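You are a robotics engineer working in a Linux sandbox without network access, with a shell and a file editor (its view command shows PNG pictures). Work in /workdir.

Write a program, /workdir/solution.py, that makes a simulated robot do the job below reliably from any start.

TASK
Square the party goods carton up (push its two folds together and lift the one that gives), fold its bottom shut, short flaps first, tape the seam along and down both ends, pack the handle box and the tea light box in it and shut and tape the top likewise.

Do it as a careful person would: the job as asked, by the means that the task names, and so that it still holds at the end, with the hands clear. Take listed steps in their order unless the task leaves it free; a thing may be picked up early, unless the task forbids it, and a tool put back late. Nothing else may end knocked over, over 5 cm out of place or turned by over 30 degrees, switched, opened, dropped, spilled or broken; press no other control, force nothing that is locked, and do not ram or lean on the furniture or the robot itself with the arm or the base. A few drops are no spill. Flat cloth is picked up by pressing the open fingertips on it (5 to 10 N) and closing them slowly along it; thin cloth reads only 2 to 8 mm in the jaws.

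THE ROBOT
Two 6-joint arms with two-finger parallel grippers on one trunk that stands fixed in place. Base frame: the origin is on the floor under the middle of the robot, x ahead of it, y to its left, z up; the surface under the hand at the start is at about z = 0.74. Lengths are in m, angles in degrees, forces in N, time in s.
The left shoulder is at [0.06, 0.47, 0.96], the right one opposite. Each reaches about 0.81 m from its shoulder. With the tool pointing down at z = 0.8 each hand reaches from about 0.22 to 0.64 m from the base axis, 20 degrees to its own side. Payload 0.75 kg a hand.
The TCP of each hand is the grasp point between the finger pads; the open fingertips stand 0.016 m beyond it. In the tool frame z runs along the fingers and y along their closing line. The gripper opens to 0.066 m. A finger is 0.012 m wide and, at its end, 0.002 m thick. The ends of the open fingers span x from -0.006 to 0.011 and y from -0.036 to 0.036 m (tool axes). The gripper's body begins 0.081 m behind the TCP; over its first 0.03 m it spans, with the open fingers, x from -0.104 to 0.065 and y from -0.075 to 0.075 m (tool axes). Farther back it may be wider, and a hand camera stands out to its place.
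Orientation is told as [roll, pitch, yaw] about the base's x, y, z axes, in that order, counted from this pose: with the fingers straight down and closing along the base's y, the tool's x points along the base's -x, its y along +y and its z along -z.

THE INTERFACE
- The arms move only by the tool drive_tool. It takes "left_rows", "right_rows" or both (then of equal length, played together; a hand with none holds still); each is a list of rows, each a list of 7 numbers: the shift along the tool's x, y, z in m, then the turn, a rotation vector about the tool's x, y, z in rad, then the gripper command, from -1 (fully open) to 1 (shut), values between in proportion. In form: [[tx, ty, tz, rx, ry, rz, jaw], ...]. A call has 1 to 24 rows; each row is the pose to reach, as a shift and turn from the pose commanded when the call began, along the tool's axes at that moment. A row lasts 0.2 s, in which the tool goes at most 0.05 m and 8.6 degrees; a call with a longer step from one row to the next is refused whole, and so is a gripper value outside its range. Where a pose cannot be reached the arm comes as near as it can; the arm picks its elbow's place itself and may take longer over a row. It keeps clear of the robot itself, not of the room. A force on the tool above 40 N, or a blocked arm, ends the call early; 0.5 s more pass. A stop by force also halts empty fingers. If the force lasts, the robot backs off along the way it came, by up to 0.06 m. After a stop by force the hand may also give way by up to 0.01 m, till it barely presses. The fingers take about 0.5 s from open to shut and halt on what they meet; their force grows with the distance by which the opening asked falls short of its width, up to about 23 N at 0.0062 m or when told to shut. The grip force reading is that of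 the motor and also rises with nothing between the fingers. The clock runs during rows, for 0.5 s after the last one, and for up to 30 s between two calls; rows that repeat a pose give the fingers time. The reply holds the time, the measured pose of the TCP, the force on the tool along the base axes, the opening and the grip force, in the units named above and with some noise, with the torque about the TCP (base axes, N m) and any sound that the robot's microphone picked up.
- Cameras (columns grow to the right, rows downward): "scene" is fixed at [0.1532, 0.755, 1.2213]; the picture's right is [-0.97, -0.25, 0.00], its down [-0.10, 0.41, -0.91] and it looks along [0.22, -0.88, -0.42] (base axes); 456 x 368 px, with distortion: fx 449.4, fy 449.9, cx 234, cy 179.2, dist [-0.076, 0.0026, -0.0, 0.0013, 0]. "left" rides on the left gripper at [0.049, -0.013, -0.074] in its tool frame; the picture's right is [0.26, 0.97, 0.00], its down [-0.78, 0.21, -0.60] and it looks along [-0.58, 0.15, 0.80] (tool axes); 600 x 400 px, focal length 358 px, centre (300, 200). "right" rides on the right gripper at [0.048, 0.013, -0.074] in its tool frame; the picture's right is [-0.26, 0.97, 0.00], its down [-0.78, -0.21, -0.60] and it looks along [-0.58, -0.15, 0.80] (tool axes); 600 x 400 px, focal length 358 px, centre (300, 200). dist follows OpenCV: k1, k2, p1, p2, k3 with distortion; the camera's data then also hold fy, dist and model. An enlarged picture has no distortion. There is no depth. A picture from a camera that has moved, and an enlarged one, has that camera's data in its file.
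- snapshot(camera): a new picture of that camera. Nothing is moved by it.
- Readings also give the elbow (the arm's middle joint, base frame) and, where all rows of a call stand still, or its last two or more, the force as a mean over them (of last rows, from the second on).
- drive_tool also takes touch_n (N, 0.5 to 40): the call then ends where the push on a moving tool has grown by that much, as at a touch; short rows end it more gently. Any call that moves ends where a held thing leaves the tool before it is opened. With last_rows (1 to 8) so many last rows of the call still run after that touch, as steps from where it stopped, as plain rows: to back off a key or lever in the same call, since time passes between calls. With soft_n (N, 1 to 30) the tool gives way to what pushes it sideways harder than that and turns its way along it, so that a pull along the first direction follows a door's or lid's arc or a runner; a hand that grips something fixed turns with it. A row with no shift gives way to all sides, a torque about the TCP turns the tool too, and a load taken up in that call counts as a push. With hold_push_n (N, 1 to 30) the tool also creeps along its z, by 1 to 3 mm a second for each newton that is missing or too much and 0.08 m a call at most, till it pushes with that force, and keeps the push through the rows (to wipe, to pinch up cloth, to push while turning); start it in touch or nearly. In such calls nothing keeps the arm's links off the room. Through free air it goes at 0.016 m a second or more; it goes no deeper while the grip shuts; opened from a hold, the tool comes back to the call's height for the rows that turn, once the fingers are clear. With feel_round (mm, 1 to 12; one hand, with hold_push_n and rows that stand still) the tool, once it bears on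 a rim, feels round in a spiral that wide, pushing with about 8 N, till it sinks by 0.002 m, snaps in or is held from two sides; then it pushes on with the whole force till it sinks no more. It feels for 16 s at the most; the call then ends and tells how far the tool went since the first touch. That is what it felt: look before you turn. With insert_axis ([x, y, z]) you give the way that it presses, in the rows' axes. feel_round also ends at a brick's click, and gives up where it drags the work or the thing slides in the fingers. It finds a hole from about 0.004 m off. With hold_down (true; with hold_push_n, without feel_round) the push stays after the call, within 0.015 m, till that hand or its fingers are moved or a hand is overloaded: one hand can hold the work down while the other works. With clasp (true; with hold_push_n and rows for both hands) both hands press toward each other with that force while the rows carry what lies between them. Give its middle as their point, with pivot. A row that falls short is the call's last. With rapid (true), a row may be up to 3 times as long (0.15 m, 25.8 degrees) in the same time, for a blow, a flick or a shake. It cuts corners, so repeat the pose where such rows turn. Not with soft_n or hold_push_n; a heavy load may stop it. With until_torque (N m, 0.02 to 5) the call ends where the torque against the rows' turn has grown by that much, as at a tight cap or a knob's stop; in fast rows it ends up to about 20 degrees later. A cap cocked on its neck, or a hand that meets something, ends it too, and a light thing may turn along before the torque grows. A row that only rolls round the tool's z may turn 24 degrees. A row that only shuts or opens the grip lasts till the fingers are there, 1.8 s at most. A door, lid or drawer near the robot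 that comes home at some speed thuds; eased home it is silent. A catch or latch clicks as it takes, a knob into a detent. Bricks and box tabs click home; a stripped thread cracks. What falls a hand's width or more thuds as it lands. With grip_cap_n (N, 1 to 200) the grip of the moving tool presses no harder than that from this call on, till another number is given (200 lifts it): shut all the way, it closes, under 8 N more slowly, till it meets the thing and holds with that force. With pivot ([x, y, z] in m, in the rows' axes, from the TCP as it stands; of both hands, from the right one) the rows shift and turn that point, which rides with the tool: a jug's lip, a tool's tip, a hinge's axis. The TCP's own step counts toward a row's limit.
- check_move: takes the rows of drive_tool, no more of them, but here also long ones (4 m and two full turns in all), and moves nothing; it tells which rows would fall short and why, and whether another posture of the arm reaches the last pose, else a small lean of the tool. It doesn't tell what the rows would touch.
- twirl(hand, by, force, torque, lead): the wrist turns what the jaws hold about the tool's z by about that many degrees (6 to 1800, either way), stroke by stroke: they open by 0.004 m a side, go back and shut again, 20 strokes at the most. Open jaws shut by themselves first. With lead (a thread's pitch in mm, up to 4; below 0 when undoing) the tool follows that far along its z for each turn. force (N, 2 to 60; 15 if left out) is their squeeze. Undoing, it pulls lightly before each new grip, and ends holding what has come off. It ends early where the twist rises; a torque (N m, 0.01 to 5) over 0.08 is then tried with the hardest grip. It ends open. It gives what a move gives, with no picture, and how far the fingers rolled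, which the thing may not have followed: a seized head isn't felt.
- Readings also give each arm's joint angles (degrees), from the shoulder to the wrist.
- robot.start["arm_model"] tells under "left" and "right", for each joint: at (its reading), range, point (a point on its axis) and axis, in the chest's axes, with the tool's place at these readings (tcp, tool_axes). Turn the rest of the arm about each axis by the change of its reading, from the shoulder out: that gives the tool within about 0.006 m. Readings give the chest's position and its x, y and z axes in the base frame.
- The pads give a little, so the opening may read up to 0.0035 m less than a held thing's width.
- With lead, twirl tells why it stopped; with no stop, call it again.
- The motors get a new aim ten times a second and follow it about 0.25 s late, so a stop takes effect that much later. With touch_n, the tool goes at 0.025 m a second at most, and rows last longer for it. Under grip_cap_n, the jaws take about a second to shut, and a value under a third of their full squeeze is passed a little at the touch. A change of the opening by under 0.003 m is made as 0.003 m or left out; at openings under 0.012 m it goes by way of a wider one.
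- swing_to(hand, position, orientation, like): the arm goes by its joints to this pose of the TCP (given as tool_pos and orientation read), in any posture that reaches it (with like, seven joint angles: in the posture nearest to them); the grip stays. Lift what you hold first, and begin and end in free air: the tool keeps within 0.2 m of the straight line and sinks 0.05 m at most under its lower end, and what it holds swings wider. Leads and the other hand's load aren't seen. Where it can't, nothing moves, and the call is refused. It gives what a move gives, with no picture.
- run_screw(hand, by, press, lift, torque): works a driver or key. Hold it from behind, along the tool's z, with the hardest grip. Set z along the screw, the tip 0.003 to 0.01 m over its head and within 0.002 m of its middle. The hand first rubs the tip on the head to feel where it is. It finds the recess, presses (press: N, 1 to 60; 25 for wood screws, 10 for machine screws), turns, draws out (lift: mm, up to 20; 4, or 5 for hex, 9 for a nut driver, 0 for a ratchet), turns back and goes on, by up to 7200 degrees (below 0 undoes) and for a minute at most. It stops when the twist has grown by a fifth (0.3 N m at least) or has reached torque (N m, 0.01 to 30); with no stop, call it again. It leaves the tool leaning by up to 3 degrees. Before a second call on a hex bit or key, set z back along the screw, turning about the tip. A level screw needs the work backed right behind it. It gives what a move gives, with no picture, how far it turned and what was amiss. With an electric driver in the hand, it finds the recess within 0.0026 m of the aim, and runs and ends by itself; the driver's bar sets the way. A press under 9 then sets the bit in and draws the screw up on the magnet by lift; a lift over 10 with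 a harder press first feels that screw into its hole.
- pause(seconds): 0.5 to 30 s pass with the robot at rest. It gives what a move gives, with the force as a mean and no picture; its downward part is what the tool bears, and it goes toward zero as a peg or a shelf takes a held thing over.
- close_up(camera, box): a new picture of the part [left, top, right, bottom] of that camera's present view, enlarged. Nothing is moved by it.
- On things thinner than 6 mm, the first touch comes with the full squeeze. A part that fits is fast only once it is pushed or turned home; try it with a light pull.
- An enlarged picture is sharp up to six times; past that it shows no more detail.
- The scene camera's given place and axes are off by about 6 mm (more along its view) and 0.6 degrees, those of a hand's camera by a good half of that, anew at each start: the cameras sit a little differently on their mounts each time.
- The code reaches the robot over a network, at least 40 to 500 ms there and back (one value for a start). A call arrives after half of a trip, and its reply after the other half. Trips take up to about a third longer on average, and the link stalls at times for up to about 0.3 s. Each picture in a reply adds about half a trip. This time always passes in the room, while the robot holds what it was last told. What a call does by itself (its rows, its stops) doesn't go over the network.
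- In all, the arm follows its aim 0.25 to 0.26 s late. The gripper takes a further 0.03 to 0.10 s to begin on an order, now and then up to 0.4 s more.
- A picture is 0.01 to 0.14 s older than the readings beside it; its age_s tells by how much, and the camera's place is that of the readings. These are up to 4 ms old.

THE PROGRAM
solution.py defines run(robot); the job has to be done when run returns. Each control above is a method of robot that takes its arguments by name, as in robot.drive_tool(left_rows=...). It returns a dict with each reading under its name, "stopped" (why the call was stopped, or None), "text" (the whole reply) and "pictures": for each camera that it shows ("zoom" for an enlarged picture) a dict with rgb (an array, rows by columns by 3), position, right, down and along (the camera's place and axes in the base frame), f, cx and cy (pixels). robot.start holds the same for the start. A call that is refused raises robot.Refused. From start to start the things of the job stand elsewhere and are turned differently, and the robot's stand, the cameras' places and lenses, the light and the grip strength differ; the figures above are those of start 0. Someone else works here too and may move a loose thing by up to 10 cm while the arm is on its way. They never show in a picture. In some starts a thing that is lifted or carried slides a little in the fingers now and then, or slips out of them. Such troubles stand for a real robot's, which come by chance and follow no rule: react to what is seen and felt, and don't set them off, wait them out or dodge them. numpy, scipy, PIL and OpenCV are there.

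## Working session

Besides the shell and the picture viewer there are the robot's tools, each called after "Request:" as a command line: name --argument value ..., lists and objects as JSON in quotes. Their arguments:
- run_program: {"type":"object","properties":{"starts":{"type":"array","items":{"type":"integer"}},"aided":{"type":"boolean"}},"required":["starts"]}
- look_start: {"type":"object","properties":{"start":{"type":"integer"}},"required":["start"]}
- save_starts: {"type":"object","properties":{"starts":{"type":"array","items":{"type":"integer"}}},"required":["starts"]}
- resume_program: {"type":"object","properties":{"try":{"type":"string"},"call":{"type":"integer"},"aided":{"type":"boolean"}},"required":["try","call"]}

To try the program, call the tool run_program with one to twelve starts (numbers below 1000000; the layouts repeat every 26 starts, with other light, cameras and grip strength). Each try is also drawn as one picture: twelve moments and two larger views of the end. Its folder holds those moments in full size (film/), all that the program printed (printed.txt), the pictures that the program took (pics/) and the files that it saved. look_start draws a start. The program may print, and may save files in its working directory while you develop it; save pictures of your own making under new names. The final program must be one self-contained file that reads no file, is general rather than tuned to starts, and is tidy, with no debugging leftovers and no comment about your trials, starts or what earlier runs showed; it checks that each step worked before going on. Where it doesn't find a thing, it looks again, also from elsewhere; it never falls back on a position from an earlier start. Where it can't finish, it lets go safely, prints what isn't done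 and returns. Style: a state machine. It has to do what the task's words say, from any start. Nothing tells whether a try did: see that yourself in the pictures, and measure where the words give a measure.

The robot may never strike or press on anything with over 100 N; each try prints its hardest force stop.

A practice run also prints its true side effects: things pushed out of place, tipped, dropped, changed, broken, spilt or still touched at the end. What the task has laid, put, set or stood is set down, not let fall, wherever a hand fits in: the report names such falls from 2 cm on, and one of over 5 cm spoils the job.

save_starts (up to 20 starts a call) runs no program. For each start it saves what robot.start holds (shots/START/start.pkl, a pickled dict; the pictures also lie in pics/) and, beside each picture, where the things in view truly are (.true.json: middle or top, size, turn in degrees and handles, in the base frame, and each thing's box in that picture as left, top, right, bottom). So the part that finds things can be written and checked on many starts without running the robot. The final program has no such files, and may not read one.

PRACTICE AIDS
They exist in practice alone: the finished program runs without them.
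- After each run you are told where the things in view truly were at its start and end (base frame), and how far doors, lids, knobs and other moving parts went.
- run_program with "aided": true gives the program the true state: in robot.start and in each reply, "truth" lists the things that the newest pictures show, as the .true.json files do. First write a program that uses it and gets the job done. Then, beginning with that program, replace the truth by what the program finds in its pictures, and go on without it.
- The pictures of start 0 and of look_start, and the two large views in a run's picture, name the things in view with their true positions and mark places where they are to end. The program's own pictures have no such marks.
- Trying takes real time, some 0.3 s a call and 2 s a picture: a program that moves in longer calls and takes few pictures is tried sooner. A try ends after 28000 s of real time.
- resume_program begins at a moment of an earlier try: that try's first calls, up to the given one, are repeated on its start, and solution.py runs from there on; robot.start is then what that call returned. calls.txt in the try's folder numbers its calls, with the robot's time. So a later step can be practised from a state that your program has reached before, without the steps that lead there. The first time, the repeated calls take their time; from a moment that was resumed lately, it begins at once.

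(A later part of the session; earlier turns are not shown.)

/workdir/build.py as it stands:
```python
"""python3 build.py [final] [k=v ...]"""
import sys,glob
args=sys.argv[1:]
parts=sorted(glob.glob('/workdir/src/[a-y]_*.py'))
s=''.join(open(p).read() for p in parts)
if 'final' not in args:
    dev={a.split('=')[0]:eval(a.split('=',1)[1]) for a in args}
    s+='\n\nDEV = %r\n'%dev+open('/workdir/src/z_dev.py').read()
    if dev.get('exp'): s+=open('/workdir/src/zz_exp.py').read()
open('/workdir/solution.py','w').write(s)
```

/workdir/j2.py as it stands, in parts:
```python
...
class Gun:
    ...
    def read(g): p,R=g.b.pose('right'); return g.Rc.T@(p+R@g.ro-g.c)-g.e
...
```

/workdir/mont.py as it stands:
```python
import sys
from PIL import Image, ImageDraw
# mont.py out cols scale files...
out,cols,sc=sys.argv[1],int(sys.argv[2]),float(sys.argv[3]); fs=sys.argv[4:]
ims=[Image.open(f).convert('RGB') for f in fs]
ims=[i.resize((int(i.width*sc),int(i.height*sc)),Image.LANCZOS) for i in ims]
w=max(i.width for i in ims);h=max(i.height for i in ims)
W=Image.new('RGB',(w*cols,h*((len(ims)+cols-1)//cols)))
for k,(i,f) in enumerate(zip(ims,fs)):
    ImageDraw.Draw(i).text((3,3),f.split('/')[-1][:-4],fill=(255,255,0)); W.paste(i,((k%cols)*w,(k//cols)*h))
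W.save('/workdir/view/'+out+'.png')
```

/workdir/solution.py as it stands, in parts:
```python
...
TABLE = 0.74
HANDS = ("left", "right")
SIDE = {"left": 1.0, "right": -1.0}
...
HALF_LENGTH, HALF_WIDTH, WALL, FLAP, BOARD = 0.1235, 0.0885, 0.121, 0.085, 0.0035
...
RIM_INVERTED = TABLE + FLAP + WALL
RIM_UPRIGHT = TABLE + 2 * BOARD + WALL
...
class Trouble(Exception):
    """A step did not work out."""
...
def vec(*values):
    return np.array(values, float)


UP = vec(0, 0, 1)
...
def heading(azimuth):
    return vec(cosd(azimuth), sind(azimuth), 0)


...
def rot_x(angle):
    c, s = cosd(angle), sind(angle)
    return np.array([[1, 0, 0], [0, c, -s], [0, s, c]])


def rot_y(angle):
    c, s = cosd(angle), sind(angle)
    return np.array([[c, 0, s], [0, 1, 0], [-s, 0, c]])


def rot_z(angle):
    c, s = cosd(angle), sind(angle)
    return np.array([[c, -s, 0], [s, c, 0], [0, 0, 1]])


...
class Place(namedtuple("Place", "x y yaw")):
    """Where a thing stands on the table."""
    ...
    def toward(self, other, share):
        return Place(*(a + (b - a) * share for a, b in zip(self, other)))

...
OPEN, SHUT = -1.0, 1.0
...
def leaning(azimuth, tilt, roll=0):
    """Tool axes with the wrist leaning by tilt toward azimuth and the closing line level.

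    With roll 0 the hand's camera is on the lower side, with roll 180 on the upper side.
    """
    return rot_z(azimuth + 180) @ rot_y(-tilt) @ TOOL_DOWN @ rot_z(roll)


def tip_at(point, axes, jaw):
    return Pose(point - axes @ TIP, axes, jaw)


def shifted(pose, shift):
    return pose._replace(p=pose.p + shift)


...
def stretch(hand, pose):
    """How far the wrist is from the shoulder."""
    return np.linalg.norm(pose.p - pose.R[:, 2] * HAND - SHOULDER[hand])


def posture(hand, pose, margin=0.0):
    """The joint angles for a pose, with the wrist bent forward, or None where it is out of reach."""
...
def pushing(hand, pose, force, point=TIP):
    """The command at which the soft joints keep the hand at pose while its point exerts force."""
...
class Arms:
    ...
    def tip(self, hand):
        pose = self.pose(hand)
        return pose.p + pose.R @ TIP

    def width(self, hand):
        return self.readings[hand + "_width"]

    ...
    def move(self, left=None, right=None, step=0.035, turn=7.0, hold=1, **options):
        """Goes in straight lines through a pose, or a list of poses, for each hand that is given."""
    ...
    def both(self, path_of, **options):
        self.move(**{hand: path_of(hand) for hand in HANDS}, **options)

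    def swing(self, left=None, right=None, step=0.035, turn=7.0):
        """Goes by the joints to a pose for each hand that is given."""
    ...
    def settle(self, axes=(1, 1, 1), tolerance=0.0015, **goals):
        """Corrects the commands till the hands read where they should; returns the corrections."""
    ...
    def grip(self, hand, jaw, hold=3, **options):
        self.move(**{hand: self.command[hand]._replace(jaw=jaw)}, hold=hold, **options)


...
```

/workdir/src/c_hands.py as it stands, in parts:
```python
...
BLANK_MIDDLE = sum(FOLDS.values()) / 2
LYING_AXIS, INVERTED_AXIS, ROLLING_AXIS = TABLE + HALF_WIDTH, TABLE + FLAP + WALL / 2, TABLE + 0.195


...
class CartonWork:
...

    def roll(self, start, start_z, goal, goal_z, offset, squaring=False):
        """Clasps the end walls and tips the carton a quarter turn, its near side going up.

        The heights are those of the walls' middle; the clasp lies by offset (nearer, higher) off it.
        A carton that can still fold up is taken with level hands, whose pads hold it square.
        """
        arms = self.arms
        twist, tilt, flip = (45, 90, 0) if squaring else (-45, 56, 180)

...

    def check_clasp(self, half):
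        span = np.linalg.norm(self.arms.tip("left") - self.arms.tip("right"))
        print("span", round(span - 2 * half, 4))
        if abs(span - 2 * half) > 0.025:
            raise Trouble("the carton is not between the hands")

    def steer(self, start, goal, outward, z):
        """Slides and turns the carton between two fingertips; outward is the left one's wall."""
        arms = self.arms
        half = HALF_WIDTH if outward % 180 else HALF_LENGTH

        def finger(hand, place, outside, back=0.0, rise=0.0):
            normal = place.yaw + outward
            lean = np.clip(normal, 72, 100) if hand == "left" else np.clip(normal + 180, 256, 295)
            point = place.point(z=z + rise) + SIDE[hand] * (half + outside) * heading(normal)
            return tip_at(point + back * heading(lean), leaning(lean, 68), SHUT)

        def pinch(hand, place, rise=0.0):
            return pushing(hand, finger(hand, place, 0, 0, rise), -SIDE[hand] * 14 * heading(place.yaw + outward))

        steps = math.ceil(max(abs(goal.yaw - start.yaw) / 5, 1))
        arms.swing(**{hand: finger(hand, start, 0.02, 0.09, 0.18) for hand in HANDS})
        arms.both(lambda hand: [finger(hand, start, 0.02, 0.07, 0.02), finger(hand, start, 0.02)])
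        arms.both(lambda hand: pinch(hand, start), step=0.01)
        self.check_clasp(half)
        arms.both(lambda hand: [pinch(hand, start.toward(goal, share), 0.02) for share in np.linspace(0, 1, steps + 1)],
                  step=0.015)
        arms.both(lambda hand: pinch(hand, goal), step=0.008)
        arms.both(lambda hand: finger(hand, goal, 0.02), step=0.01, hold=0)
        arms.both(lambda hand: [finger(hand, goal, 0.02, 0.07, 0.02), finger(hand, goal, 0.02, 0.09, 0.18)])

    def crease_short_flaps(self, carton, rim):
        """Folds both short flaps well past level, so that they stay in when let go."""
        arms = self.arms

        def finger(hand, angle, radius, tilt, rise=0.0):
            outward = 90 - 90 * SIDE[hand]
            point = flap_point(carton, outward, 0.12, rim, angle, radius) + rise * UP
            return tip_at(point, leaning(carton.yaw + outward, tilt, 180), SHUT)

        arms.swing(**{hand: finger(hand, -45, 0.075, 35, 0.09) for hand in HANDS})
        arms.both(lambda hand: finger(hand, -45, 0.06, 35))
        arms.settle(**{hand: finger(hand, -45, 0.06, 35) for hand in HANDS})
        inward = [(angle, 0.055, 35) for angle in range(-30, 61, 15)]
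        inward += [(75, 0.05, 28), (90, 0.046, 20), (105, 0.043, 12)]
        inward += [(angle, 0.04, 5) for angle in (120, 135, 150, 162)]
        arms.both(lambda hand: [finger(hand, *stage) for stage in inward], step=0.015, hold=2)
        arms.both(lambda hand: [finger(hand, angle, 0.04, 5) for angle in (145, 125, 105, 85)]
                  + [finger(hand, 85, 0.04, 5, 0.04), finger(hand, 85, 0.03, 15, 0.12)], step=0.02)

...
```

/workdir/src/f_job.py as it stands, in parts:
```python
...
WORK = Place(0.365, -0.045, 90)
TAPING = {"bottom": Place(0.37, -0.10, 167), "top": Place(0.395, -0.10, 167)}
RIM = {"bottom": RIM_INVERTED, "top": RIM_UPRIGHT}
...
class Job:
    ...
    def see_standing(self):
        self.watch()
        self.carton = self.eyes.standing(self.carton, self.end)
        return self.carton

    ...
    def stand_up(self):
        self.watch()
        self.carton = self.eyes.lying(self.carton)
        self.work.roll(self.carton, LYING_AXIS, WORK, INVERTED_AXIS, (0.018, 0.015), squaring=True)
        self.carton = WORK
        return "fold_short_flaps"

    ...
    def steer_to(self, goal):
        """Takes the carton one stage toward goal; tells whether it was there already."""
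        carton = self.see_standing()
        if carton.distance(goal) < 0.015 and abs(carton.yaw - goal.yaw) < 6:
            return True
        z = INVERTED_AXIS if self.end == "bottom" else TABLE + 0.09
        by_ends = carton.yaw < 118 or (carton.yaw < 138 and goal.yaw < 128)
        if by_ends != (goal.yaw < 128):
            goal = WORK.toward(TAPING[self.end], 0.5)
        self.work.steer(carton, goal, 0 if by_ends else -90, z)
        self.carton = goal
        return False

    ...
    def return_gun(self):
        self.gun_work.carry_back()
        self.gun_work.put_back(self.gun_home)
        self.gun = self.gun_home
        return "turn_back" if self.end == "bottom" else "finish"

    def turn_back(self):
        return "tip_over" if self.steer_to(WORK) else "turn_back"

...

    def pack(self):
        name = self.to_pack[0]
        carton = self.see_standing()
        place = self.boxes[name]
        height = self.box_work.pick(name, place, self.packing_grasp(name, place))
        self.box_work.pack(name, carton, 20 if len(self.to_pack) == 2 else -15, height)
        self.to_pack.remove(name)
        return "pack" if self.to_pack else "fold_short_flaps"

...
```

Request:
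resume_program --try "059_start7" --call 97 --aided true

```text
start 7: the program ran to its end; ended at 348 s after 124 calls; force stops 0; side effects: none; picture: runs/062_start7/film.png
truly, at the start (base frame, m): party goods carton middle [0.387, -0.025, 0.742], turned -90.0 degrees; handle box middle [0.359, 0.245, 0.759], turned -70.0 degrees; party goods carton inside top [0.332, -0.025, 0.828], turned -90.0 degrees; tea light box middle [0.573, 0.256, 0.758], turned 177.0 degrees; party goods carton left bottom flap middle [0.287, 0.011, 0.749], turned to 0.0 degrees (shut 90.0, open 0.0); party goods carton front bottom flap middle [0.283, -0.025, 0.742], turned to 0.0 degrees (shut 90.0, open 0.0); party goods carton back bottom flap middle [0.282, -0.194, 0.752], turned to 0.0 degrees (shut 90.0, open 0.0); party goods carton left wall middle [0.387, 0.01, 0.749], turned to 2.0 degrees (shut 90.0, open 0.0); party goods carton back wall middle [0.386, -0.195, 0.752], turned to 178.0 degrees (shut 90.0, open 0.0); party goods carton left top flap middle [0.487, 0.009, 0.749], turned to 0.0 degrees (shut 90.0, open 0.0); party goods carton front top flap middle [0.491, -0.026, 0.742], turned to 0.0 degrees (shut 90.0, open 0.0); party goods carton back top flap middle [0.49, -0.196, 0.752], turned to 0.0 degrees (shut 90.0, open 0.0)
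truly, at the end (base frame, m): party goods carton middle [0.377, -0.183, 0.886], turned -11.0 degrees; handle box middle [0.373, 0.275, 0.759], turned 1.0 degrees; party goods carton inside top [0.393, -0.098, 0.941], turned -11.0 degrees; tea light box middle [0.573, 0.256, 0.758], turned 177.0 degrees; party goods carton back bottom flap middle [0.416, -0.013, 0.99], turned to -1.3 degrees (shut 90.0, open 0.0); party goods carton front bottom flap middle [0.377, -0.184, 0.99], turned to -1.1 degrees (shut 90.0, open 0.0); party goods carton back wall middle [0.416, -0.014, 0.886], turned to 92.4 degrees (shut 90.0, open 0.0); party goods carton right bottom flap middle [0.475, -0.112, 0.949], turned to 81.8 degrees (shut 90.0, open 0.0); party goods carton left bottom flap middle [0.318, -0.085, 0.951], turned to 80.1 degrees (shut 90.0, open 0.0); party goods carton left wall middle [0.277, -0.076, 0.886], turned to 87.6 degrees (shut 90.0, open 0.0); party goods carton back top flap middle [0.416, -0.015, 0.783], turned to 1.0 degrees (shut 90.0, open 0.0); party goods carton front top flap middle [0.377, -0.182, 0.783], turned to 0.9 degrees (shut 90.0, open 0.0); party goods carton right top flap middle [0.516, -0.121, 0.787], turned to -0.0 degrees (shut 90.0, open 0.0); party goods carton left top flap middle [0.277, -0.076, 0.787], turned to -0.0 degrees (shut 90.0, open 0.0); blue tape gun middle [0.438, -0.541, 0.769], turned -3.0 degrees; carton leaflet middle [0.753, -0.084, 0.873], turned -92.0 degrees
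truly, parts that move: party goods carton left bottom flap turns from 90 (shut) to 0 (open) degrees: 0 at the start, 0 to 80.3 on the way, 80.1 at the end; party goods carton front bottom flap turns from 90 (shut) to 0 (open) degrees: 0 at the start, -1.2 to 0 on the way, -1.1 at the end; party goods carton back bottom flap turns from 90 (shut) to 0 (open) degrees: 0 at the start, -1.4 to 0 on the way, -1.3 at the end; party goods carton left wall turns from 90 (shut) to 0 (open) degrees: 2 at the start, 2 to 87.6 on the way, 87.6 at the end; party goods carton back wall turns from 90 (shut) to 0 (open) degrees: 178 at the start, 92.4 to 178 on the way, 92.4 at the end; party goods carton left top flap turns from 90 (shut) to 0 (open) degrees: 0 at the start, 0 to 0 on the way, -0 at the end; party goods carton front top flap turns from 90 (shut) to 0 (open) degrees: 0 at the start, 0 to 4.2 on the way, 0.9 at the end; party goods carton back top flap turns from 90 (shut) to 0 (open) degrees: 0 at the start, -1.2 to 1.2 on the way, 1 at the end
    C [0.393, -0.193, 0.886] -14.0 90 bbf=-1 btf=1 bw=92 fbf=-1 ftf=1 lbf=80 ltf=-0 lw=88 rbf=82 rtf=-0 rw=88
0 15 1.0 true angles [16, 15] tips rose 0.019 C [ 424 -110  906] -15.0 95 lw 87.6
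    C [0.373, -0.182, 0.886] -15.0 90 bbf=-1 btf=-1 bw=92 fbf=-1 ftf=1 lbf=80 ltf=-0 lw=88 rbf=82 rtf=-0 rw=88
0 18 1.0 true angles [19, 18] tips rose 0.020 C [406 -99 907] -17.0 94 lw 87.6
    C [0.372, -0.181, 0.886] -16.0 90 bbf=-1 btf=-1 bw=92 fbf=-1 ftf=2 lbf=80 ltf=-0 lw=88 rbf=82 rtf=-0 rw=88
180 15 1.0 true angles [16, 15] tips rose 0.021 C [405 -99 907] -16.0 94 lw 87.6
    C [0.37, -0.182, 0.886] -15.0 90 bbf=-1 btf=-0 bw=92 fbf=-1 ftf=1 lbf=80 ltf=-0 lw=88 rbf=82 rtf=-0 rw=88
180 18 1.0 true angles [19, 18] tips rose 0.019 C [402 -98 906] -16.0 93 lw 87.6
    C [0.373, -0.181, 0.886] -15.0 90 bbf=-1 btf=-0 bw=92 fbf=-1 ftf=2 lbf=80 ltf=-0 lw=88 rbf=82 rtf=-0 rw=88
0 15 -1.0 true angles [16, 15] tips rose 0.020 C [403 -99 907] -15.0 95 lw 87.6
    C [0.375, -0.185, 0.886] -12.0 90 bbf=-1 btf=-0 bw=92 fbf=-1 ftf=1 lbf=80 ltf=-0 lw=88 rbf=82 rtf=-0 rw=88
90 12 1.0 true angles [13, 12] tips rose 0.021 C [ 404 -102  908] -13.0 94 lw 87.6
    C [0.376, -0.184, 0.886] -14.0 90 bbf=-1 btf=-0 bw=92 fbf=-1 ftf=2 lbf=80 ltf=-0 lw=88 rbf=82 rtf=-0 rw=88
90 22 1.0 true angles [23, 22] tips rose 0.023 C [400 -99 887] -13.0 90 lw 87.6
    C [0.381, -0.185, 0.886] -11.0 90 bbf=-1 btf=0 bw=92 fbf=-1 ftf=1 lbf=80 ltf=-0 lw=88 rbf=82 rtf=-0 rw=88
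90 35 1.0 true angles [36, 35] tips rose 0.019 C [ 406 -101  887] -10.0 90 lw 87.6
    C [0.381, -0.184, 0.886] -11.0 90 bbf=-1 btf=0 bw=92 fbf=-1 ftf=1 lbf=80 ltf=-0 lw=88 rbf=82 rtf=-0 rw=88
90 12 -1.0 true angles [12, 11] tips rose 0.024 C [ 409 -100  911] -11.0 91 lw 87.6
    C [0.375, -0.184, 0.886] -13.0 90 bbf=-1 btf=-0 bw=92 fbf=-1 ftf=2 lbf=80 ltf=-0 lw=88 rbf=82 rtf=-0 rw=88
90 25 -1.0 true angles [26, 25] tips rose 0.021 C [ 398 -101  890] -12.0 92 lw 87.6
    C [0.376, -0.184, 0.886] -11.0 90 bbf=-1 btf=1 bw=92 fbf=-1 ftf=1 lbf=80 ltf=-0 lw=88 rbf=82 rtf=-0 rw=88
0 35 -1.0 true angles [36, 35] tips rose 0.022 C [398 -98 887] -10.0 90 lw 87.6
```

```bash
cd /workdir; head -c 2500 runs/053_start10/printed.txt; ls runs/053_start10; cat lay.py | head -30; cat dry2.py
```

```text
5 1 0.015 tip [-26.  -1.   1.] carton [-25.  -2.   0.] 0.0 z 0.7538 [-10.1  -3.5  25.6] [11.6  1.7 13.5]
[12] STOP r p(469 -310 770) dp(10 4 26) F(-3 0 4) T(-0.1 -0.1 -0.1) w65.6 q(21 31 105 2 36 -15) stopped in row 6 (right hand): the force on the tool passed its limit at 40
      stopped in row 6 (right hand): the force on the tool passed its limit at 40 N (the readings are from after the stop); the commanded pose is now the measured one
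5 -1 0.025 tip [-17.  -2.  -0.] carton [-18.  -3.   0.] -2.0 z 0.7539 [-2.7  0.1  3.5] [14.1  2.5 23.2]
   WARN jump  right 1 [ 18.1707  12.032  131.9339  49.776   10.9292 -63.937 ] [  18.1707   19.4347  132.4665   95.6356    8.3641 -110.3748]
[20] STOP r p(437 -315 771) dp(13 5 28) F(1 -1 1) T(0.1 -0.2 0.1) w65.8 q(18 24 132 131 12 -149) stopped in row 6 (right hand): the force on the tool passed its limit at 40
      stopped in row 6 (right hand): the force on the tool passed its limit at 40 N (the readings are from after the stop); the commanded pose is now the measured one
[22] STOP r p(448 -302 771) dp(23 -12 28) F(-1 0 4) T(-0.3 0.1 -0.1) w65.8 q(21 25 129 146 10 -158) stopped in row 5 (right hand): the force on the tool passed its limit at 40
      stopped in row 5 (right hand): the force on the tool passed its limit at 40 N (the readings are from after the stop); the commanded pose is now the measured one
30 -1 0.025 tip [11. 13. -0.] carton [10. 12.  0.] -2.0 z 0.7562 [ 1.  -1.3  0.9] [-0.8  0.2  3.8]
   WARN jump  right 1 [  22.1183   19.9298  129.8813  105.1941    5.8398 -116.1807] [ 23.4743  15.1209 129.8506  46.1695   7.9604 -55.9075]
[28] STOP r p(458 -295 772) dp(13 7 28) F(2 -1 -0) T(0.2 -0.0 0.1) w0.0 q(20 26 126 123 10 -137) stopped in row 6 (right hand): the force on the tool passed its limit at 40
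      stopped in row 6 (right hand): the force on the tool passed its limit at 40 N (the readings are from after the stop); the commanded pose is now the measured one
30 1 0.025 tip [ -0. -13.  -1.] carton [  0. -12.   0.] 0.0 z 0.7557 [ 1.8 -0.7 -0.2] [ 0.  12.2 22. ]
45 -1 0.025 tip [39.  1. -0.] carton [0. 0. 0.] 1.0 z 0.7567 [-4.  -0.6 32.2] [-5.7 -0.5 26.6]
[44] STOP r p(464 -328 771) dp(12 4 42) F(2 1 -0) T(0.1 -0.2 -0.1) w0.2 q(17 27 116 13 20 -29) stopped in row 6 (right hand): the force on the tool passed its limit at 44
      stopped in row 6 (right hand): the force on the tool passed its limit at 44 N (the readings are from after the stop); the commanded pose is now the measured one
[46] STOP r p(calls.txt
film
film.png
log.txt
pics
printed.txt
solution.py
import json,glob
from lib import *
def things(s):
    T={}
    for f in glob.glob(f'/workdir/shots/{s}/pics/*.true.json'):
        for t in json.load(open(f))['things']: T[t['name'].replace('party goods ','')]=t
    return T
if __name__=='__main__':
  for s in range(26):
    T=things(s); o=''
    for k in ('carton','handle box','tea light box','blue tape gun','carton leaflet'):
        t=T.get(k); o+=' | %5.2f %5.2f %4d'%(t['centre'][0],t['centre'][1],t['yaw']) if t else ' |'+' '*17
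    print('%2d'%s,o)
"""kinematic dry run of the job with ideal results: python3 dry2.py START..."""
import sys,os,pickle,io,contextlib,runpy
os.environ['DRY']='1'
import lay
from lib import q7
G=runpy.run_path('/workdir/solution.py'); G=G['run'].__globals__
globals().update({k:v for k,v in G.items() if not k.startswith('__')})
class Fake:
    class Refused(Exception): pass
    def __init__(s,n):
        d=pickle.load(open(f'/workdir/shots/{n}/start.pkl','rb')); s.start=d
        a=Arms(s); s.cmd=dict(a.command); s.q={h:posture(h,s.cmd[h]) for h in HANDS}; s.t=0; s.warn=set()
    def rep(s):
        r={'stopped':None,'text':'','time_s':s.t}
        for h in HANDS:
            r.update({h+'_tool_pos':list(s.cmd[h].p),h+'_orientation':list(Rotation.from_matrix(s.cmd[h].R@TOOL_DOWN).as_euler('xyz',degrees=True)),h+'_wrist_force':[0,0,0],h+'_ft_torque':[0,0,0],h+'_width':0.02,h+'_joint angles':q7(s.q[h])})
        return r
    def drive_tool(s,**k):
        import traceback
        where=[(f.name,f.lineno) for f in traceback.extract_stack() if f.filename.endswith('solution.py') and f.name not in('run','drive','move','call','_counted','both','swing')]
        for h in HANDS:
            rows=k.get(h+'_rows')
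            if not rows: continue
            p0,R0,_=s.cmd[h]
            for r in rows:
                pose=Pose(p0+R0@vec(*r[:3]),R0@turned(r[3:6]),r[6]); q=posture(h,pose)
                if q is None: s.warn.add(f'UNREACH {h} {where} {posture(h,pose,-99)}'); continue
                if q[4]<10 or np.abs(q-s.q[h]).max()>30: s.warn.add(f'JUMP/SING {h} {where}')
                if stretch(h,pose)>0.6 or posture(h,pose,2) is None: s.warn.add(f'tight {h} {where}')
                s.q[h]=q
            s.cmd[h]=pose
        s.t+=0.2*len(rows or k['left_rows'])+0.7
        return s.rep()
    def __getattr__(s,n): return lambda **k: s.rep()
class IdealEyes:
    def __init__(s,arms): s.arms=arms; T=lay.things(N); s.T=T; s.b={n:Place(*T[n]['centre'][:2],T[n]['yaw']) for n in BOX_SIZES}; t=T.get('carton',dict(centre=(0.4,-0.2),yaw=-90)); s.c=Place(*t['centre'][:2],t['yaw']+180); W.append(s)
    def gun(s):
        g=s.T.get('blue tape gun',dict(handles=[[0.35,-0.62]],yaw=5)); return Place(*Place(*g['handles'][0][:2],g['yaw']).point(0.13,0.0265)[:2],g['yaw'])
    def gun_below(s,p): return p
    def boxes(s,n): return dict(s.b)
    def box_below(s,n,p): return p
    def blank(s,p): return s.c
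    def lying(s,p): return Place(*p.point(-0.024)[:2],p.yaw)
    def tipped(s,p): return p
    def standing(s,p,e): return p
    def roller(s,c,top,g): h=s.arms.pose('right'); return h.p+h.R@g
    def report(s,*a): pass
W=[]
G['Eyes']=IdealEyes
_put=BoxWork.put
def put(s,name,place,*a): _put(s,name,place,*a); W[-1].b[name]=place
BoxWork.put=put
_drag=CartonWork.drag
def drag(s,a,b,g):
    ok=_drag(s,a,b,g)
    if ok: W[-1].c=b
    return ok
CartonWork.drag=drag
BoxWork.check_grip=GunWork.check_grip=CartonWork.check_clasp=lambda *a:None
G['DEV'].pop('resume',None); G['DEV'].pop('states',None)
seen=set()
for N in [int(a) for a in sys.argv[1:] if a!='v']:
    f=Fake(N); buf=io.StringIO()
    with contextlib.redirect_stdout(buf): run(f)
    L=buf.getvalue().splitlines()
    print(N,'t=%.0f'%f.t,[l for l in L if l.startswith('==')][-1],*[l for l in L if 'TROUBLE' in l or 'v' in sys.argv],sep='\n   ' if 'v' in sys.argv else ' ')
    for w in sorted(f.warn-seen): print('    ',w)
    seen|=f.warn
```

```bash
cd /workdir; python3 - <<'E'
p='src/c_hands.py'; s=open(p).read()
a=s.index('    def roll(self'); b=s.index('    def check_clasp')
s=s[:a]+'''    def roll(self, start, goal, way):
        """Clasps two opposite walls and turns the carton about the line between the hands.

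        The hands stay nearly square to the walls, since a fingertip that leans slides off.
        """
        arms = self.arms
        half = HALF_WIDTH if way.wall % 180 else HALF_LENGTH
        start_z, goal_z = way.heights

        def palm(hand, place, z, angle, outside):
            frame = rot_z(place.yaw + way.wall - 90)
            offset = vec(way.offset[0], SIDE[hand] * (half + outside), way.offset[1])
            axes = rot_x(SIDE[hand] * way.droop) @ rot_y(way.twist + angle) @ leaning(SIDE[hand] * 90, 90)
            return tip_at(place.point(z=z) + frame @ rot_y(angle) @ offset, frame @ axes, OPEN)

        def clasp(hand, place, z, angle):
            return pushing(hand, palm(hand, place, z, angle, 0), -SIDE[hand] * 22 * heading(place.yaw + way.wall))

        def height(angle):
            return (rot_y(angle) @ vec(way.offset[0], 0, way.offset[1]))[2]

        def tips():
            return np.mean([arms.tip(hand)[2] for hand in HANDS])

        arms.swing(**{hand: palm(hand, start, start_z + 0.2, 0, 0.08) for hand in HANDS})
        arms.both(lambda hand: palm(hand, start, start_z + 0.004, 0, 0.05))
        arms.both(lambda hand: palm(hand, start, start_z + 0.004, 0, 0.01), step=0.012)
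        arms.both(lambda hand: clasp(hand, start, start_z + 0.004, 0), step=0.01, hold=2)
        self.check_clasp(half)
        sag = tips() - start_z - height(0)
        arms.both(lambda hand: [clasp(hand, start.toward(goal, share), ROLLING_AXIS - height(way.angle * share),
                                      way.angle * share) for share in np.linspace(0, 1, abs(way.angle) // 10 + 1)]
                  + [clasp(hand, goal, goal_z + 0.02, way.angle)], step=0.02, turn=5.1)
        self.check_clasp(half)
        drop = tips() - (goal_z + height(way.angle) + sag) + 0.004
        arms.both(lambda hand: shifted(arms.command[hand], -drop * UP), step=0.008)
        arms.both(lambda hand: palm(hand, goal, goal_z + 0.005, way.angle, 0.03), step=0.01)
        arms.both(lambda hand: palm(hand, goal, goal_z + 0.2, way.angle, 0.09))

'''+s[b:]
a=s.index('    def steer(self'); b=s.index('    def crease_short_flaps')
s=s[:a]+'''    def steer(self, start, goal, rim):
        """Slides and turns the carton, holding it by the long flap that stands nearer to the right hand."""
        arms = self.arms

        def hand(place, rise, jaw):
            point = place.point(0, HALF_WIDTH - BOARD / 2, rim + FLAP - 0.03 + rise)
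            return tip_at(point, leaning(place.yaw + 180, 12), jaw)

        arms.swing(right=hand(start, 0.07, OPEN))
        trim = arms.settle(right=hand(start, 0.07, OPEN))["right"]
        arms.move(right=shifted(hand(start, 0, OPEN), trim), step=0.015)
        arms.grip("right", SHUT, hold=4, grip_cap_n=200)
        print("flap", arms.width("right"))
        if not 0.0005 < arms.width("right") < 0.008:
            raise Trouble("the flap is not between the fingers")
        steps = math.ceil(max(abs(goal.yaw - start.yaw) / 5, 1))
        arms.move(right=[shifted(hand(start.toward(goal, share), 0.004, SHUT), trim)
                         for share in np.linspace(0, 1, steps + 1)], step=0.015)
        arms.settle(axes=(1, 1, 0), tolerance=0.003, right=hand(goal, 0, SHUT))
        arms.grip("right", OPEN)
        arms.move(right=shifted(arms.command["right"], 0.08 * UP), step=0.025)

'''+s[b:]
s=s.replace('''LYING_AXIS, INVERTED_AXIS, ROLLING_AXIS = TABLE + HALF_WIDTH, TABLE + FLAP + WALL / 2, TABLE + 0.195
''','''ROLLING_AXIS = TABLE + 0.2

# A way to roll: the left hand's wall, the heights of the walls' middle before and after, the clasp's
# offset from it (ahead, up), the angle, and the hands' twist and droop at the outset.
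Way = namedtuple("Way", "wall heights offset angle twist droop")
STAND_UP = Way(0, (TABLE + HALF_WIDTH, RIM_INVERTED - WALL / 2), (-0.018, 0.015), 90, 45, 0)
TURN_OVER = Way(-90, (RIM_INVERTED - WALL / 2, RIM_UPRIGHT - WALL / 2), (0, -0.024), 180, 180, 4)
''')
open(p,'w').write(s)
p='src/f_job.py'; s=open(p).read()
s=s.replace('self.work.roll(self.carton, LYING_AXIS, WORK, INVERTED_AXIS, (0.018, 0.015), squaring=True)','self.work.roll(self.carton, WORK, STAND_UP)')
a=s.index('        z = INVERTED_AXIS if'); b=s.index('        self.carton = goal\n')
s=s[:a]+'        self.work.steer(carton, goal, RIM[self.end])\n'+s[b:]
s=s.replace('Takes the carton one stage toward goal','Takes the carton to goal')
a=s.index('    def turn_back'); b=s.index('    def pack(self)')
s=s[:a]+'''    def turn_over(self):
        self.work.roll(self.see_standing(), TAPING["bottom"], TURN_OVER)
        self.carton, self.end = TAPING["bottom"], "top"
        return "turn_back"

    def turn_back(self):
        return "pack" if self.steer_to(WORK) else "turn_back"

'''+s[b:]
s=s.replace('return "turn_back" if self.end == "bottom"','return "turn_over" if self.end == "bottom"')
open(p,'w').write(s)
E
python3 build.py; python3 - <<'E'
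import runpy,os
os.environ['DRY']='1'
G=runpy.run_path('/workdir/solution.py'); globals().update(G)
pl=Place(0.37,-0.10,167)
for hand in HANDS:
  for tw in (45,90,135,180,225,270,315,360):
    frame=rot_z(pl.yaw-180); axes=rot_x(SIDE[hand]*4)@rot_y(tw)@leaning(SIDE[hand]*90,90)
    P=tip_at(pl.point(z=0.9)+frame@vec(0,SIDE[hand]*0.0885,0),frame@axes,OPEN)
    print(hand,tw,posture(hand,P,-99).round(),P.R[:,0].round(2),P.R[:,2].round(2))
for rim in (RIM_INVERTED,RIM_UPRIGHT):
 for az,tilt,roll in ((180,12,0),(180,12,180),(180,0,0),(180,25,0),(0,10,0)):
  for place in (Place(0.34,-0.045,85),WORK,Place(0.37,-0.07,128),Place(0.37,-0.10,167),Place(0.41,-0.1,175)):
    o=[]
    for rise in (0.07,0):
        P=tip_at(place.point(0,0.087,rim+0.055+rise),leaning(place.yaw+az,tilt,roll),OPEN)
        q=posture('right',P,-99); o+=[q.round() if q is not None else None,round(stretch('right',P),3)]
    print(round(rim,2),az,tilt,roll,place.yaw,*o)
E
```

```text
left 45 [ 36.  45.  89. 104.  71. -91.] [-0.68  0.21 -0.71] [-0.22 -0.97 -0.07]
left 90 [ 36.  46.  89. 104.  71. -46.] [-0.97  0.22 -0.  ] [-0.22 -0.97 -0.07]
left 135 [ 36.  46.  89. 104.  71.  -2.] [-0.7   0.11  0.71] [-0.22 -0.97 -0.07]
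left 180 [ 36.  46.  90. 104.  71.  43.] [-0.02 -0.07  1.  ] [-0.22 -0.97 -0.07]
left 225 [ 36.  45.  90. 104.  71.  88.] [ 0.68 -0.21  0.71] [-0.22 -0.97 -0.07]
left 270 [ 36.  45.  91. 104.  71. 133.] [ 0.97 -0.22  0.  ] [-0.22 -0.97 -0.07]
left 315 [ 36.  45.  90. 104.  71. 178.] [ 0.7  -0.11 -0.71] [-0.22 -0.97 -0.07]
left 360 [  36.   45.   90.  104.   71. -136.] [ 0.02  0.07 -1.  ] [-0.22 -0.97 -0.07]
right 45 [  17.   25.  141.  118.   79. -122.] [-0.7   0.11 -0.71] [ 0.22  0.97 -0.07]
right 90 [ 17.  25. 141. 118.  79. -78.] [-0.97  0.22 -0.  ] [ 0.22  0.97 -0.07]
right 135 [ 17.  26. 141. 118.  79. -33.] [-0.68  0.21  0.71] [ 0.22  0.97 -0.07]
right 180 [ 17.  26. 141. 119.  80.  12.] [0.02 0.07 1.  ] [ 0.22  0.97 -0.07]
right 225 [ 17.  25. 141. 119.  80.  56.] [ 0.7  -0.11  0.71] [ 0.22  0.97 -0.07]
right 270 [ 17.  25. 142. 119.  79. 102.] [ 0.97 -0.22  0.  ] [ 0.22  0.97 -0.07]
right 315 [ 17.  24. 142. 119.  79. 147.] [ 0.68 -0.21 -0.71] [ 0.22  0.97 -0.07]
right 360 [  17.   24.  141.  118.   79. -167.] [-0.02 -0.07 -1.  ] [ 0.22  0.97 -0.07]
0.95 180 12 0 85 [ 64.  16.  65.   4.  88. -21.] 0.541 [ 64.  15.  79.   4.  75. -22.] 0.503
0.95 180 12 0 90 [ 60.  17.  63.   6.  90. -29.] 0.546 [ 60.  16.  77.   6.  76. -31.] 0.508
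0.95 180 12 0 128 [ 50.  11.  72.  12.  95. -77.] 0.523 [ 50.  10.  86.  12.  82. -80.] 0.483
0.95 180 12 0 167 [  40.   15.   66.   10.  106. -125.] 0.538 [  40.   14.   80.   10.   93. -127.] 0.5
0.95 180 12 0 175 [  36.   26.   48.    9.  114. -136.] 0.574 [  36.   24.   66.    8.   99. -138.] 0.538
0.95 180 12 180 85 [ 64.  14.  67.   4.  88. 159.] 0.536 [ 64.  14.  81.   4.  74. 158.] 0.497
0.95 180 12 180 90 [ 60.  16.  65.   6.  89. 150.] 0.541 [ 60.  15.  79.   6.  75. 149.] 0.503
0.95 180 12 180 128 [ 49.  10.  73.  12.  95. 102.] 0.522 [49. 10. 86. 12. 82. 99.] 0.482
0.95 180 12 180 167 [ 39.  16.  65.  10. 107.  54.] 0.541 [39. 15. 79.  9. 93. 52.] 0.502
0.95 180 12 180 175 [ 36.  27.  47.   9. 115.  44.] 0.577 [ 36.  25.  65.   8. 100.  41.] 0.542
0.95 180 0 0 85 [ 66.  27.  46.   0. 107. -19.] 0.578 [ 66.  24.  65.   0.  91. -19.] 0.541
0.95 180 0 0 90 [ 63.  28.  44.   0. 108. -27.] 0.581 [ 63.  25.  63.   0.  92. -27.] 0.545
0.95 180 0 0 128 [ 56.  13.  67.   0.  99. -72.] 0.535 [ 56.  13.  82.   0.  86. -72.] 0.495
0.95 180 0 0 167 [  45.    9.   73.    0.   98. -122.] 0.521 [  45.    9.   87.    0.   84. -122.] 0.48
0.95 180 0 0 175 [  40.   18.   61.    0.  101. -135.] 0.55 [  40.   16.   76.    0.   87. -135.] 0.511
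0.95 180 25 0 85 [ 62.   6.  81.  10.  70. -25.] 0.498 [ 62.   7.  93.  11.  57. -28.] 0.458
0.95 180 25 0 90 [ 57.   8.  78.  14.  73. -35.] 0.505 [ 57.   9.  91.  15.  60. -38.] 0.466
0.95 180 25 0 128 [ 43.   9.  77.  25.  91. -84.] 0.509 [ 43.  10.  90.  25.  79. -89.] 0.47
0.95 180 25 0 167 [  35.   21.   59.   20.  115. -126.] 0.554 [  35.   21.   74.   19.  102. -130.] 0.518
0.95 180 25 0 175 [  33.   38.   31.   20.  130. -132.] 0.597 [  33.   32.   54.   16.  113. -139.] 0.564
0.95 0 10 0 85 [ 67.  39.  26.  -4. 125. 160.] 0.601 [ 67.  32.  53.  -3. 105. 162.] 0.567
0.95 0 10 0 90 [ 65.  41.  23.  -5. 126. 152.] 0.603 [ 65.  32.  52.  -4. 105. 154.] 0.568
0.95 0 10 0 128 [ 59.  16.  65. -10. 103. 110.] 0.541 [ 59.  15.  79.  -9.  90. 112.] 0.503
0.95 0 10 0 167 [49.  6. 78. -9. 91. 61.] 0.507 [49.  6. 91. -9. 78. 63.] 0.465
0.95 0 10 0 175 [43. 13. 69. -7. 92. 47.] 0.531 [43. 12. 83. -8. 78. 49.] 0.491
0.87 180 12 0 85 [ 64.  15.  81.   4.  73. -22.] 0.499 [ 64.  18.  90.   5.  61. -23.] 0.468
0.87 180 12 0 90 [ 60.  16.  79.   6.  75. -31.] 0.504 [ 60.  19.  88.   7.  62. -32.] 0.474
0.87 180 12 0 128 [ 50.  11.  87.  12.  80. -80.] 0.479 [ 50.  14.  96.  13.  68. -83.] 0.447
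0.87 180 12 0 167 [  40.   14.   82.   10.   91. -128.] 0.496 [  40.   17.   91.   10.   79. -130.] 0.465
0.87 180 12 0 175 [  36.   24.   68.    8.   98. -138.] 0.534 [  36.   26.   78.    8.   86. -140.] 0.506
0.87 180 12 180 85 [ 64.  14.  82.   5.  72. 158.] 0.493 [ 64.  17.  92.   5.  60. 157.] 0.463
0.87 180 12 180 90 [ 60.  15.  80.   6.  74. 149.] 0.499 [ 60.  18.  90.   7.  62. 147.] 0.469
0.87 180 12 180 128 [49. 10. 87. 12. 80. 99.] 0.477 [49. 14. 97. 13. 68. 96.] 0.446
0.87 180 12 180 167 [39. 15. 81.  9. 92. 52.] 0.498 [39. 18. 90. 10. 79. 50.] 0.468
0.87 180 12 180 175 [36. 25. 66.  8. 98. 41.] 0.538 [36. 26. 77.  8. 86. 39.] 0.51
0.87 180 0 0 85 [ 66.  24.  66.   0.  90. -19.] 0.538 [ 66.  26.  77.   0.  77. -19.] 0.509
0.87 180 0 0 90 [ 63.  25.  65.   0.  90. -27.] 0.541 [ 63.  26.  76.   0.  78. -27.] 0.512
0.87 180 0 0 128 [ 56.  13.  83.   0.  84. -72.] 0.491 [ 56.  16.  93.   0.  72. -72.] 0.459
0.87 180 0 0 167 [  45.    9.   88.    0.   83. -122.] 0.476 [  45.   12.   97.    0.   70. -122.] 0.443
0.87 180 0 0 175 [  40.   17.   78.    0.   86. -135.] 0.507 [  40.   19.   87.    0.   73. -135.] 0.477
0.87 180 25 0 85 [ 62.   7.  94.  12.  56. -28.] 0.454 [ 62.  11. 103.  14.  44. -32.] 0.423
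0.87 180 25 0 90 [ 57.   9.  92.  16.  59. -39.] 0.462 [ 57.  13. 100.  18.  47. -43.] 0.432
0.87 180 25 0 128 [ 43.  10.  91.  25.  78. -90.] 0.466 [ 43.  14.  99.  27.  67. -96.] 0.436
0.87 180 25 0 167 [  35.   21.   75.   19.  101. -131.] 0.515 [  35.   24.   84.   18.   90. -135.] 0.488
0.87 180 25 0 175 [  33.   32.   56.   16.  111. -139.] 0.56 [  33.   34.   67.   15.   99. -143.] 0.536
0.87 0 10 0 85 [ 67.  31.  55.  -3. 104. 162.] 0.563 [ 67.  32.  67.  -3.  91. 162.] 0.536
0.87 0 10 0 90 [ 65.  32.  54.  -4. 103. 154.] 0.565 [ 65.  33.  66.  -4.  90. 155.] 0.538
0.87 0 10 0 128 [ 59.  15.  81.  -9.  88. 112.] 0.499 [ 59.  18.  90. -10.  76. 114.] 0.468
0.87 0 10 0 167 [49.  6. 92. -9. 77. 63.] 0.461 [ 49.  10. 102. -10.  64.  66.] 0.427
0.87 0 10 0 175 [43. 12. 84. -8. 77. 49.] 0.487 [43. 15. 94. -8. 64. 51.] 0.456
```

```bash
cd /workdir; sed -i 's/(0, -0.024), 180, 180, 4)/(0, -0.024), -180, 195, 4)/' src/c_hands.py
sed -i "s/'_width':0.02,/'_width':0.003,/" dry2.py
python3 build.py "resume=('058',73)"; python3 dry2.py 7 17 | tail
```

```text
7 t=644 == [248] finish t=635
17 t=667 == [261] finish t=658
```

Request:
resume_program --try "058_start7" --call 73 --aided true

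```text
start 7: the program ran to its end; ended at 183 s after 35 calls; force stops 0; side effects: parcel back bottom is still touched; parcel front bottom is still touched; picture: runs/063_start7/film.png
truly, at the start (base frame, m): party goods carton middle [0.387, -0.025, 0.742], turned -90.0 degrees; handle box middle [0.359, 0.245, 0.759], turned -70.0 degrees; party goods carton inside top [0.332, -0.025, 0.828], turned -90.0 degrees; tea light box middle [0.573, 0.256, 0.758], turned 177.0 degrees; party goods carton left bottom flap middle [0.287, 0.011, 0.749], turned to 0.0 degrees (shut 90.0, open 0.0); party goods carton front bottom flap middle [0.283, -0.025, 0.742], turned to 0.0 degrees (shut 90.0, open 0.0); party goods carton back bottom flap middle [0.282, -0.194, 0.752], turned to 0.0 degrees (shut 90.0, open 0.0); party goods carton left wall middle [0.387, 0.01, 0.749], turned to 2.0 degrees (shut 90.0, open 0.0); party goods carton back wall middle [0.386, -0.195, 0.752], turned to 178.0 degrees (shut 90.0, open 0.0); party goods carton left top flap middle [0.487, 0.009, 0.749], turned to 0.0 degrees (shut 90.0, open 0.0); party goods carton front top flap middle [0.491, -0.026, 0.742], turned to 0.0 degrees (shut 90.0, open 0.0); party goods carton back top flap middle [0.49, -0.196, 0.752], turned to 0.0 degrees (shut 90.0, open 0.0)
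truly, at the end (base frame, m): party goods carton middle [0.35, -0.162, 0.886], turned -12.0 degrees; handle box middle [0.373, 0.275, 0.759], turned 1.0 degrees; party goods carton inside top [0.369, -0.077, 0.941], turned -12.0 degrees; tea light box middle [0.573, 0.256, 0.758], turned 177.0 degrees; party goods carton front bottom flap middle [0.352, -0.156, 0.99], turned to 8.2 degrees (shut 90.0, open 0.0); party goods carton back bottom flap middle [0.389, 0.001, 0.99], turned to 8.7 degrees (shut 90.0, open 0.0); party goods carton right bottom flap middle [0.448, -0.093, 0.95], turned to 81.5 degrees (shut 90.0, open 0.0); party goods carton back wall middle [0.391, 0.007, 0.886], turned to 91.2 degrees (shut 90.0, open 0.0); party goods carton right wall middle [0.49, -0.103, 0.886], turned to 88.8 degrees (shut 90.0, open 0.0); party goods carton left bottom flap middle [0.293, -0.061, 0.95], turned to 81.1 degrees (shut 90.0, open 0.0); party goods carton front top flap middle [0.35, -0.163, 0.783], turned to -1.4 degrees (shut 90.0, open 0.0); party goods carton right top flap middle [0.49, -0.103, 0.787], turned to -0.0 degrees (shut 90.0, open 0.0); party goods carton back top flap middle [0.39, 0.006, 0.783], turned to 1.4 degrees (shut 90.0, open 0.0); party goods carton left wall middle [0.251, -0.051, 0.886], turned to 88.8 degrees (shut 90.0, open 0.0); party goods carton left top flap middle [0.251, -0.051, 0.787], turned to 0.0 degrees (shut 90.0, open 0.0); carton leaflet middle [0.753, -0.084, 0.873], turned -92.0 degrees
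truly, parts that move: party goods carton left bottom flap turns from 90 (shut) to 0 (open) degrees: 0 at the start, 0 to 81.1 on the way, 81.1 at the end; party goods carton front bottom flap turns from 90 (shut) to 0 (open) degrees: 0 at the start, -1.9 to 8.2 on the way, 8.2 at the end; party goods carton back bottom flap turns from 90 (shut) to 0 (open) degrees: 0 at the start, -1.4 to 8.7 on the way, 8.7 at the end; party goods carton left wall turns from 90 (shut) to 0 (open) degrees: 2 at the start, 2 to 88.8 on the way, 88.8 at the end; party goods carton back wall turns from 90 (shut) to 0 (open) degrees: 178 at the start, 91.2 to 178 on the way, 91.2 at the end; party goods carton left top flap turns from 90 (shut) to 0 (open) degrees: 0 at the start, 0 to 0 on the way, 0 at the end; party goods carton front top flap turns from 90 (shut) to 0 (open) degrees: 0 at the start, -1.4 to 1.5 on the way, -1.4 at the end; party goods carton back top flap turns from 90 (shut) to 0 (open) degrees: 0 at the start, 0 to 1.4 on the way, 1.4 at the end
== [74] turn_for_taping t=126
    C [0.262, -0.044, 0.886] -87.0 90 bbf=-1 btf=0 bw=92 fbf=-1 ftf=0 lbf=81 ltf=0 lw=88 rbf=82 rtf=-0 rw=88
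flap 0.0026
== [90] turn_for_taping t=154
    C [0.337, -0.196, 0.886] -9.0 90 bbf=-1 btf=0 bw=92 fbf=-1 ftf=0 lbf=80 ltf=0 lw=88 rbf=82 rtf=-0 rw=88
flap 0.0026
== [101] turn_for_taping t=171
    C [0.345, -0.187, 0.886] -11.0 90 bbf=-1 btf=0 bw=92 fbf=-0 ftf=0 lbf=80 ltf=0 lw=88 rbf=82 rtf=-0 rw=88
== [105] fold_long_flaps t=175
TROUBLE stopped in row 18 (left hand): the arm was blocked (hand on something outside) [('fold_long_flaps', 876), ('shut_long_flaps', 504), ('both', 273), ('move', 257), ('_traced', 1043)]
left [ 0.4852 -0.0026  0.9878] [38.1, 41.2, 0.0, 51.4, 37.9, 63.0, -67.1] [1.4, 3.0, -0.5]
right [ 0.4152 -0.1877  0.981 ] [25.4, 3.9, 0.0, 111.8, 48.7, 43.3, -81.9] [4.5, -2.1, -2.4]
```

```bash
cd /workdir; cat runs/063_start7/trace.txt; ls runs/063_start7/film; python3 mont.py a 3 1.1 $(ls runs/063_start7/film/* | tail -6)
```

```text
[75] watch:791 l (345 210 1178) d(3 -2 -2) F(6 -5 5) w66 r (347 -361 1178) d(2 -0 -2) F(6 2 5) w66  
[76] watch:791 l (343 216 1183) d(3 -3 -1) F(6 -5 6) w66 r (342 -370 1181) d(2 -2 -2) F(7 2 4) w66  
[80] steer:460 r (262 -49 1070) d(-0 -2 -1) F(-4 -7 -3) w66  
[81] steer:461 r (263 -47 1073) d(1 -2 1) F(-4 -9 -4) w66  
[82] steer:461 r (263 -47 1073) d(2 -2 2) F(1 2 3) w66  
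[83] steer:461 r (263 -47 1069) d(2 -1 1) F(1 4 4) w66  
[84] steer:461 r (261 -46 1069) d(1 -1 -1) F(2 4 3) w66  
[85] steer:462 r (261 -46 995) d(1 -0 -5) F(4 8 2) w66  
[86] steer:463 r (261 -46 995) d(1 -0 -5) F(4 7 2) w3  
[87] steer:468 r (346 -183 1005) d(-2 0 1) F(-6 -5 -4) w3  
[88] steer:470 r (350 -184 1005) d(-2 1 1) F(-6 -5 -4) w3  
[89] steer:471 r (351 -184 1006) d(-2 1 1) F(-4 -3 -1) w66  
[90] steer:472 r (352 -188 1085) d(-0 -3 1) F(-7 -6 -5) w66  
[91] watch:791 l (342 218 1183) d(2 -1 -1) F(2 -2 2) w66 r (344 -370 1181) d(4 -1 -3) F(6 1 5) w66  
[95] steer:460 r (340 -201 1073) d(-1 -5 2) F(-6 -5 -3) w66  
[96] steer:461 r (340 -196 1071) d(-1 -4 1) F(-4 -4 -2) w66  
[97] steer:462 r (343 -192 1003) d(2 -0 3) F(1 1 3) w66  
[98] steer:463 r (343 -192 1002) d(2 -1 3) F(2 0 5) w3  
[99] steer:468 r (351 -182 1004) d(0 -3 0) F(-6 -5 -4) w3  
[100] steer:471 r (351 -181 1004) d(0 -2 1) F(-5 -4 -2) w66  
[101] steer:472 r (350 -181 1086) d(-1 -2 2) F(-7 -6 -5) w66  
[102] watch:791 l (341 218 1184) d(1 -1 0) F(0 -1 1) w66 r (344 -371 1181) d(3 -3 -3) F(6 2 5) w66  
[106] shut_long_flaps:502 l (422 38 1083) d(0 6 -1) F(-9 8 -4) w66 r (368 -252 1082) d(1 -3 -1) F(7 0 2) w66  
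[107] shut_long_flaps:503 l (424 24 998) d(4 1 5) F(2 -1 3) w66 r (368 -240 1001) d(-1 -1 7) F(0 -1 1) w66  
[108] shut_long_flaps:504 l (485 -11 974) d(86 69 35) F(1 3 -0) w66 r (418 -179 967) d(30 -43 23) F(4 -2 -2) w66 stopped in row 18 (left hand): the arm was blocked (hand on something outside); the commanded pose is now the measured one 
00_122s.png
01_132s.png
02_134s.png
03_141s.png
04_149s.png
05_157s.png
06_157s.png
07_158s.png
08_166s.png
09_175s.png
10_175s.png
11_183s.png
```

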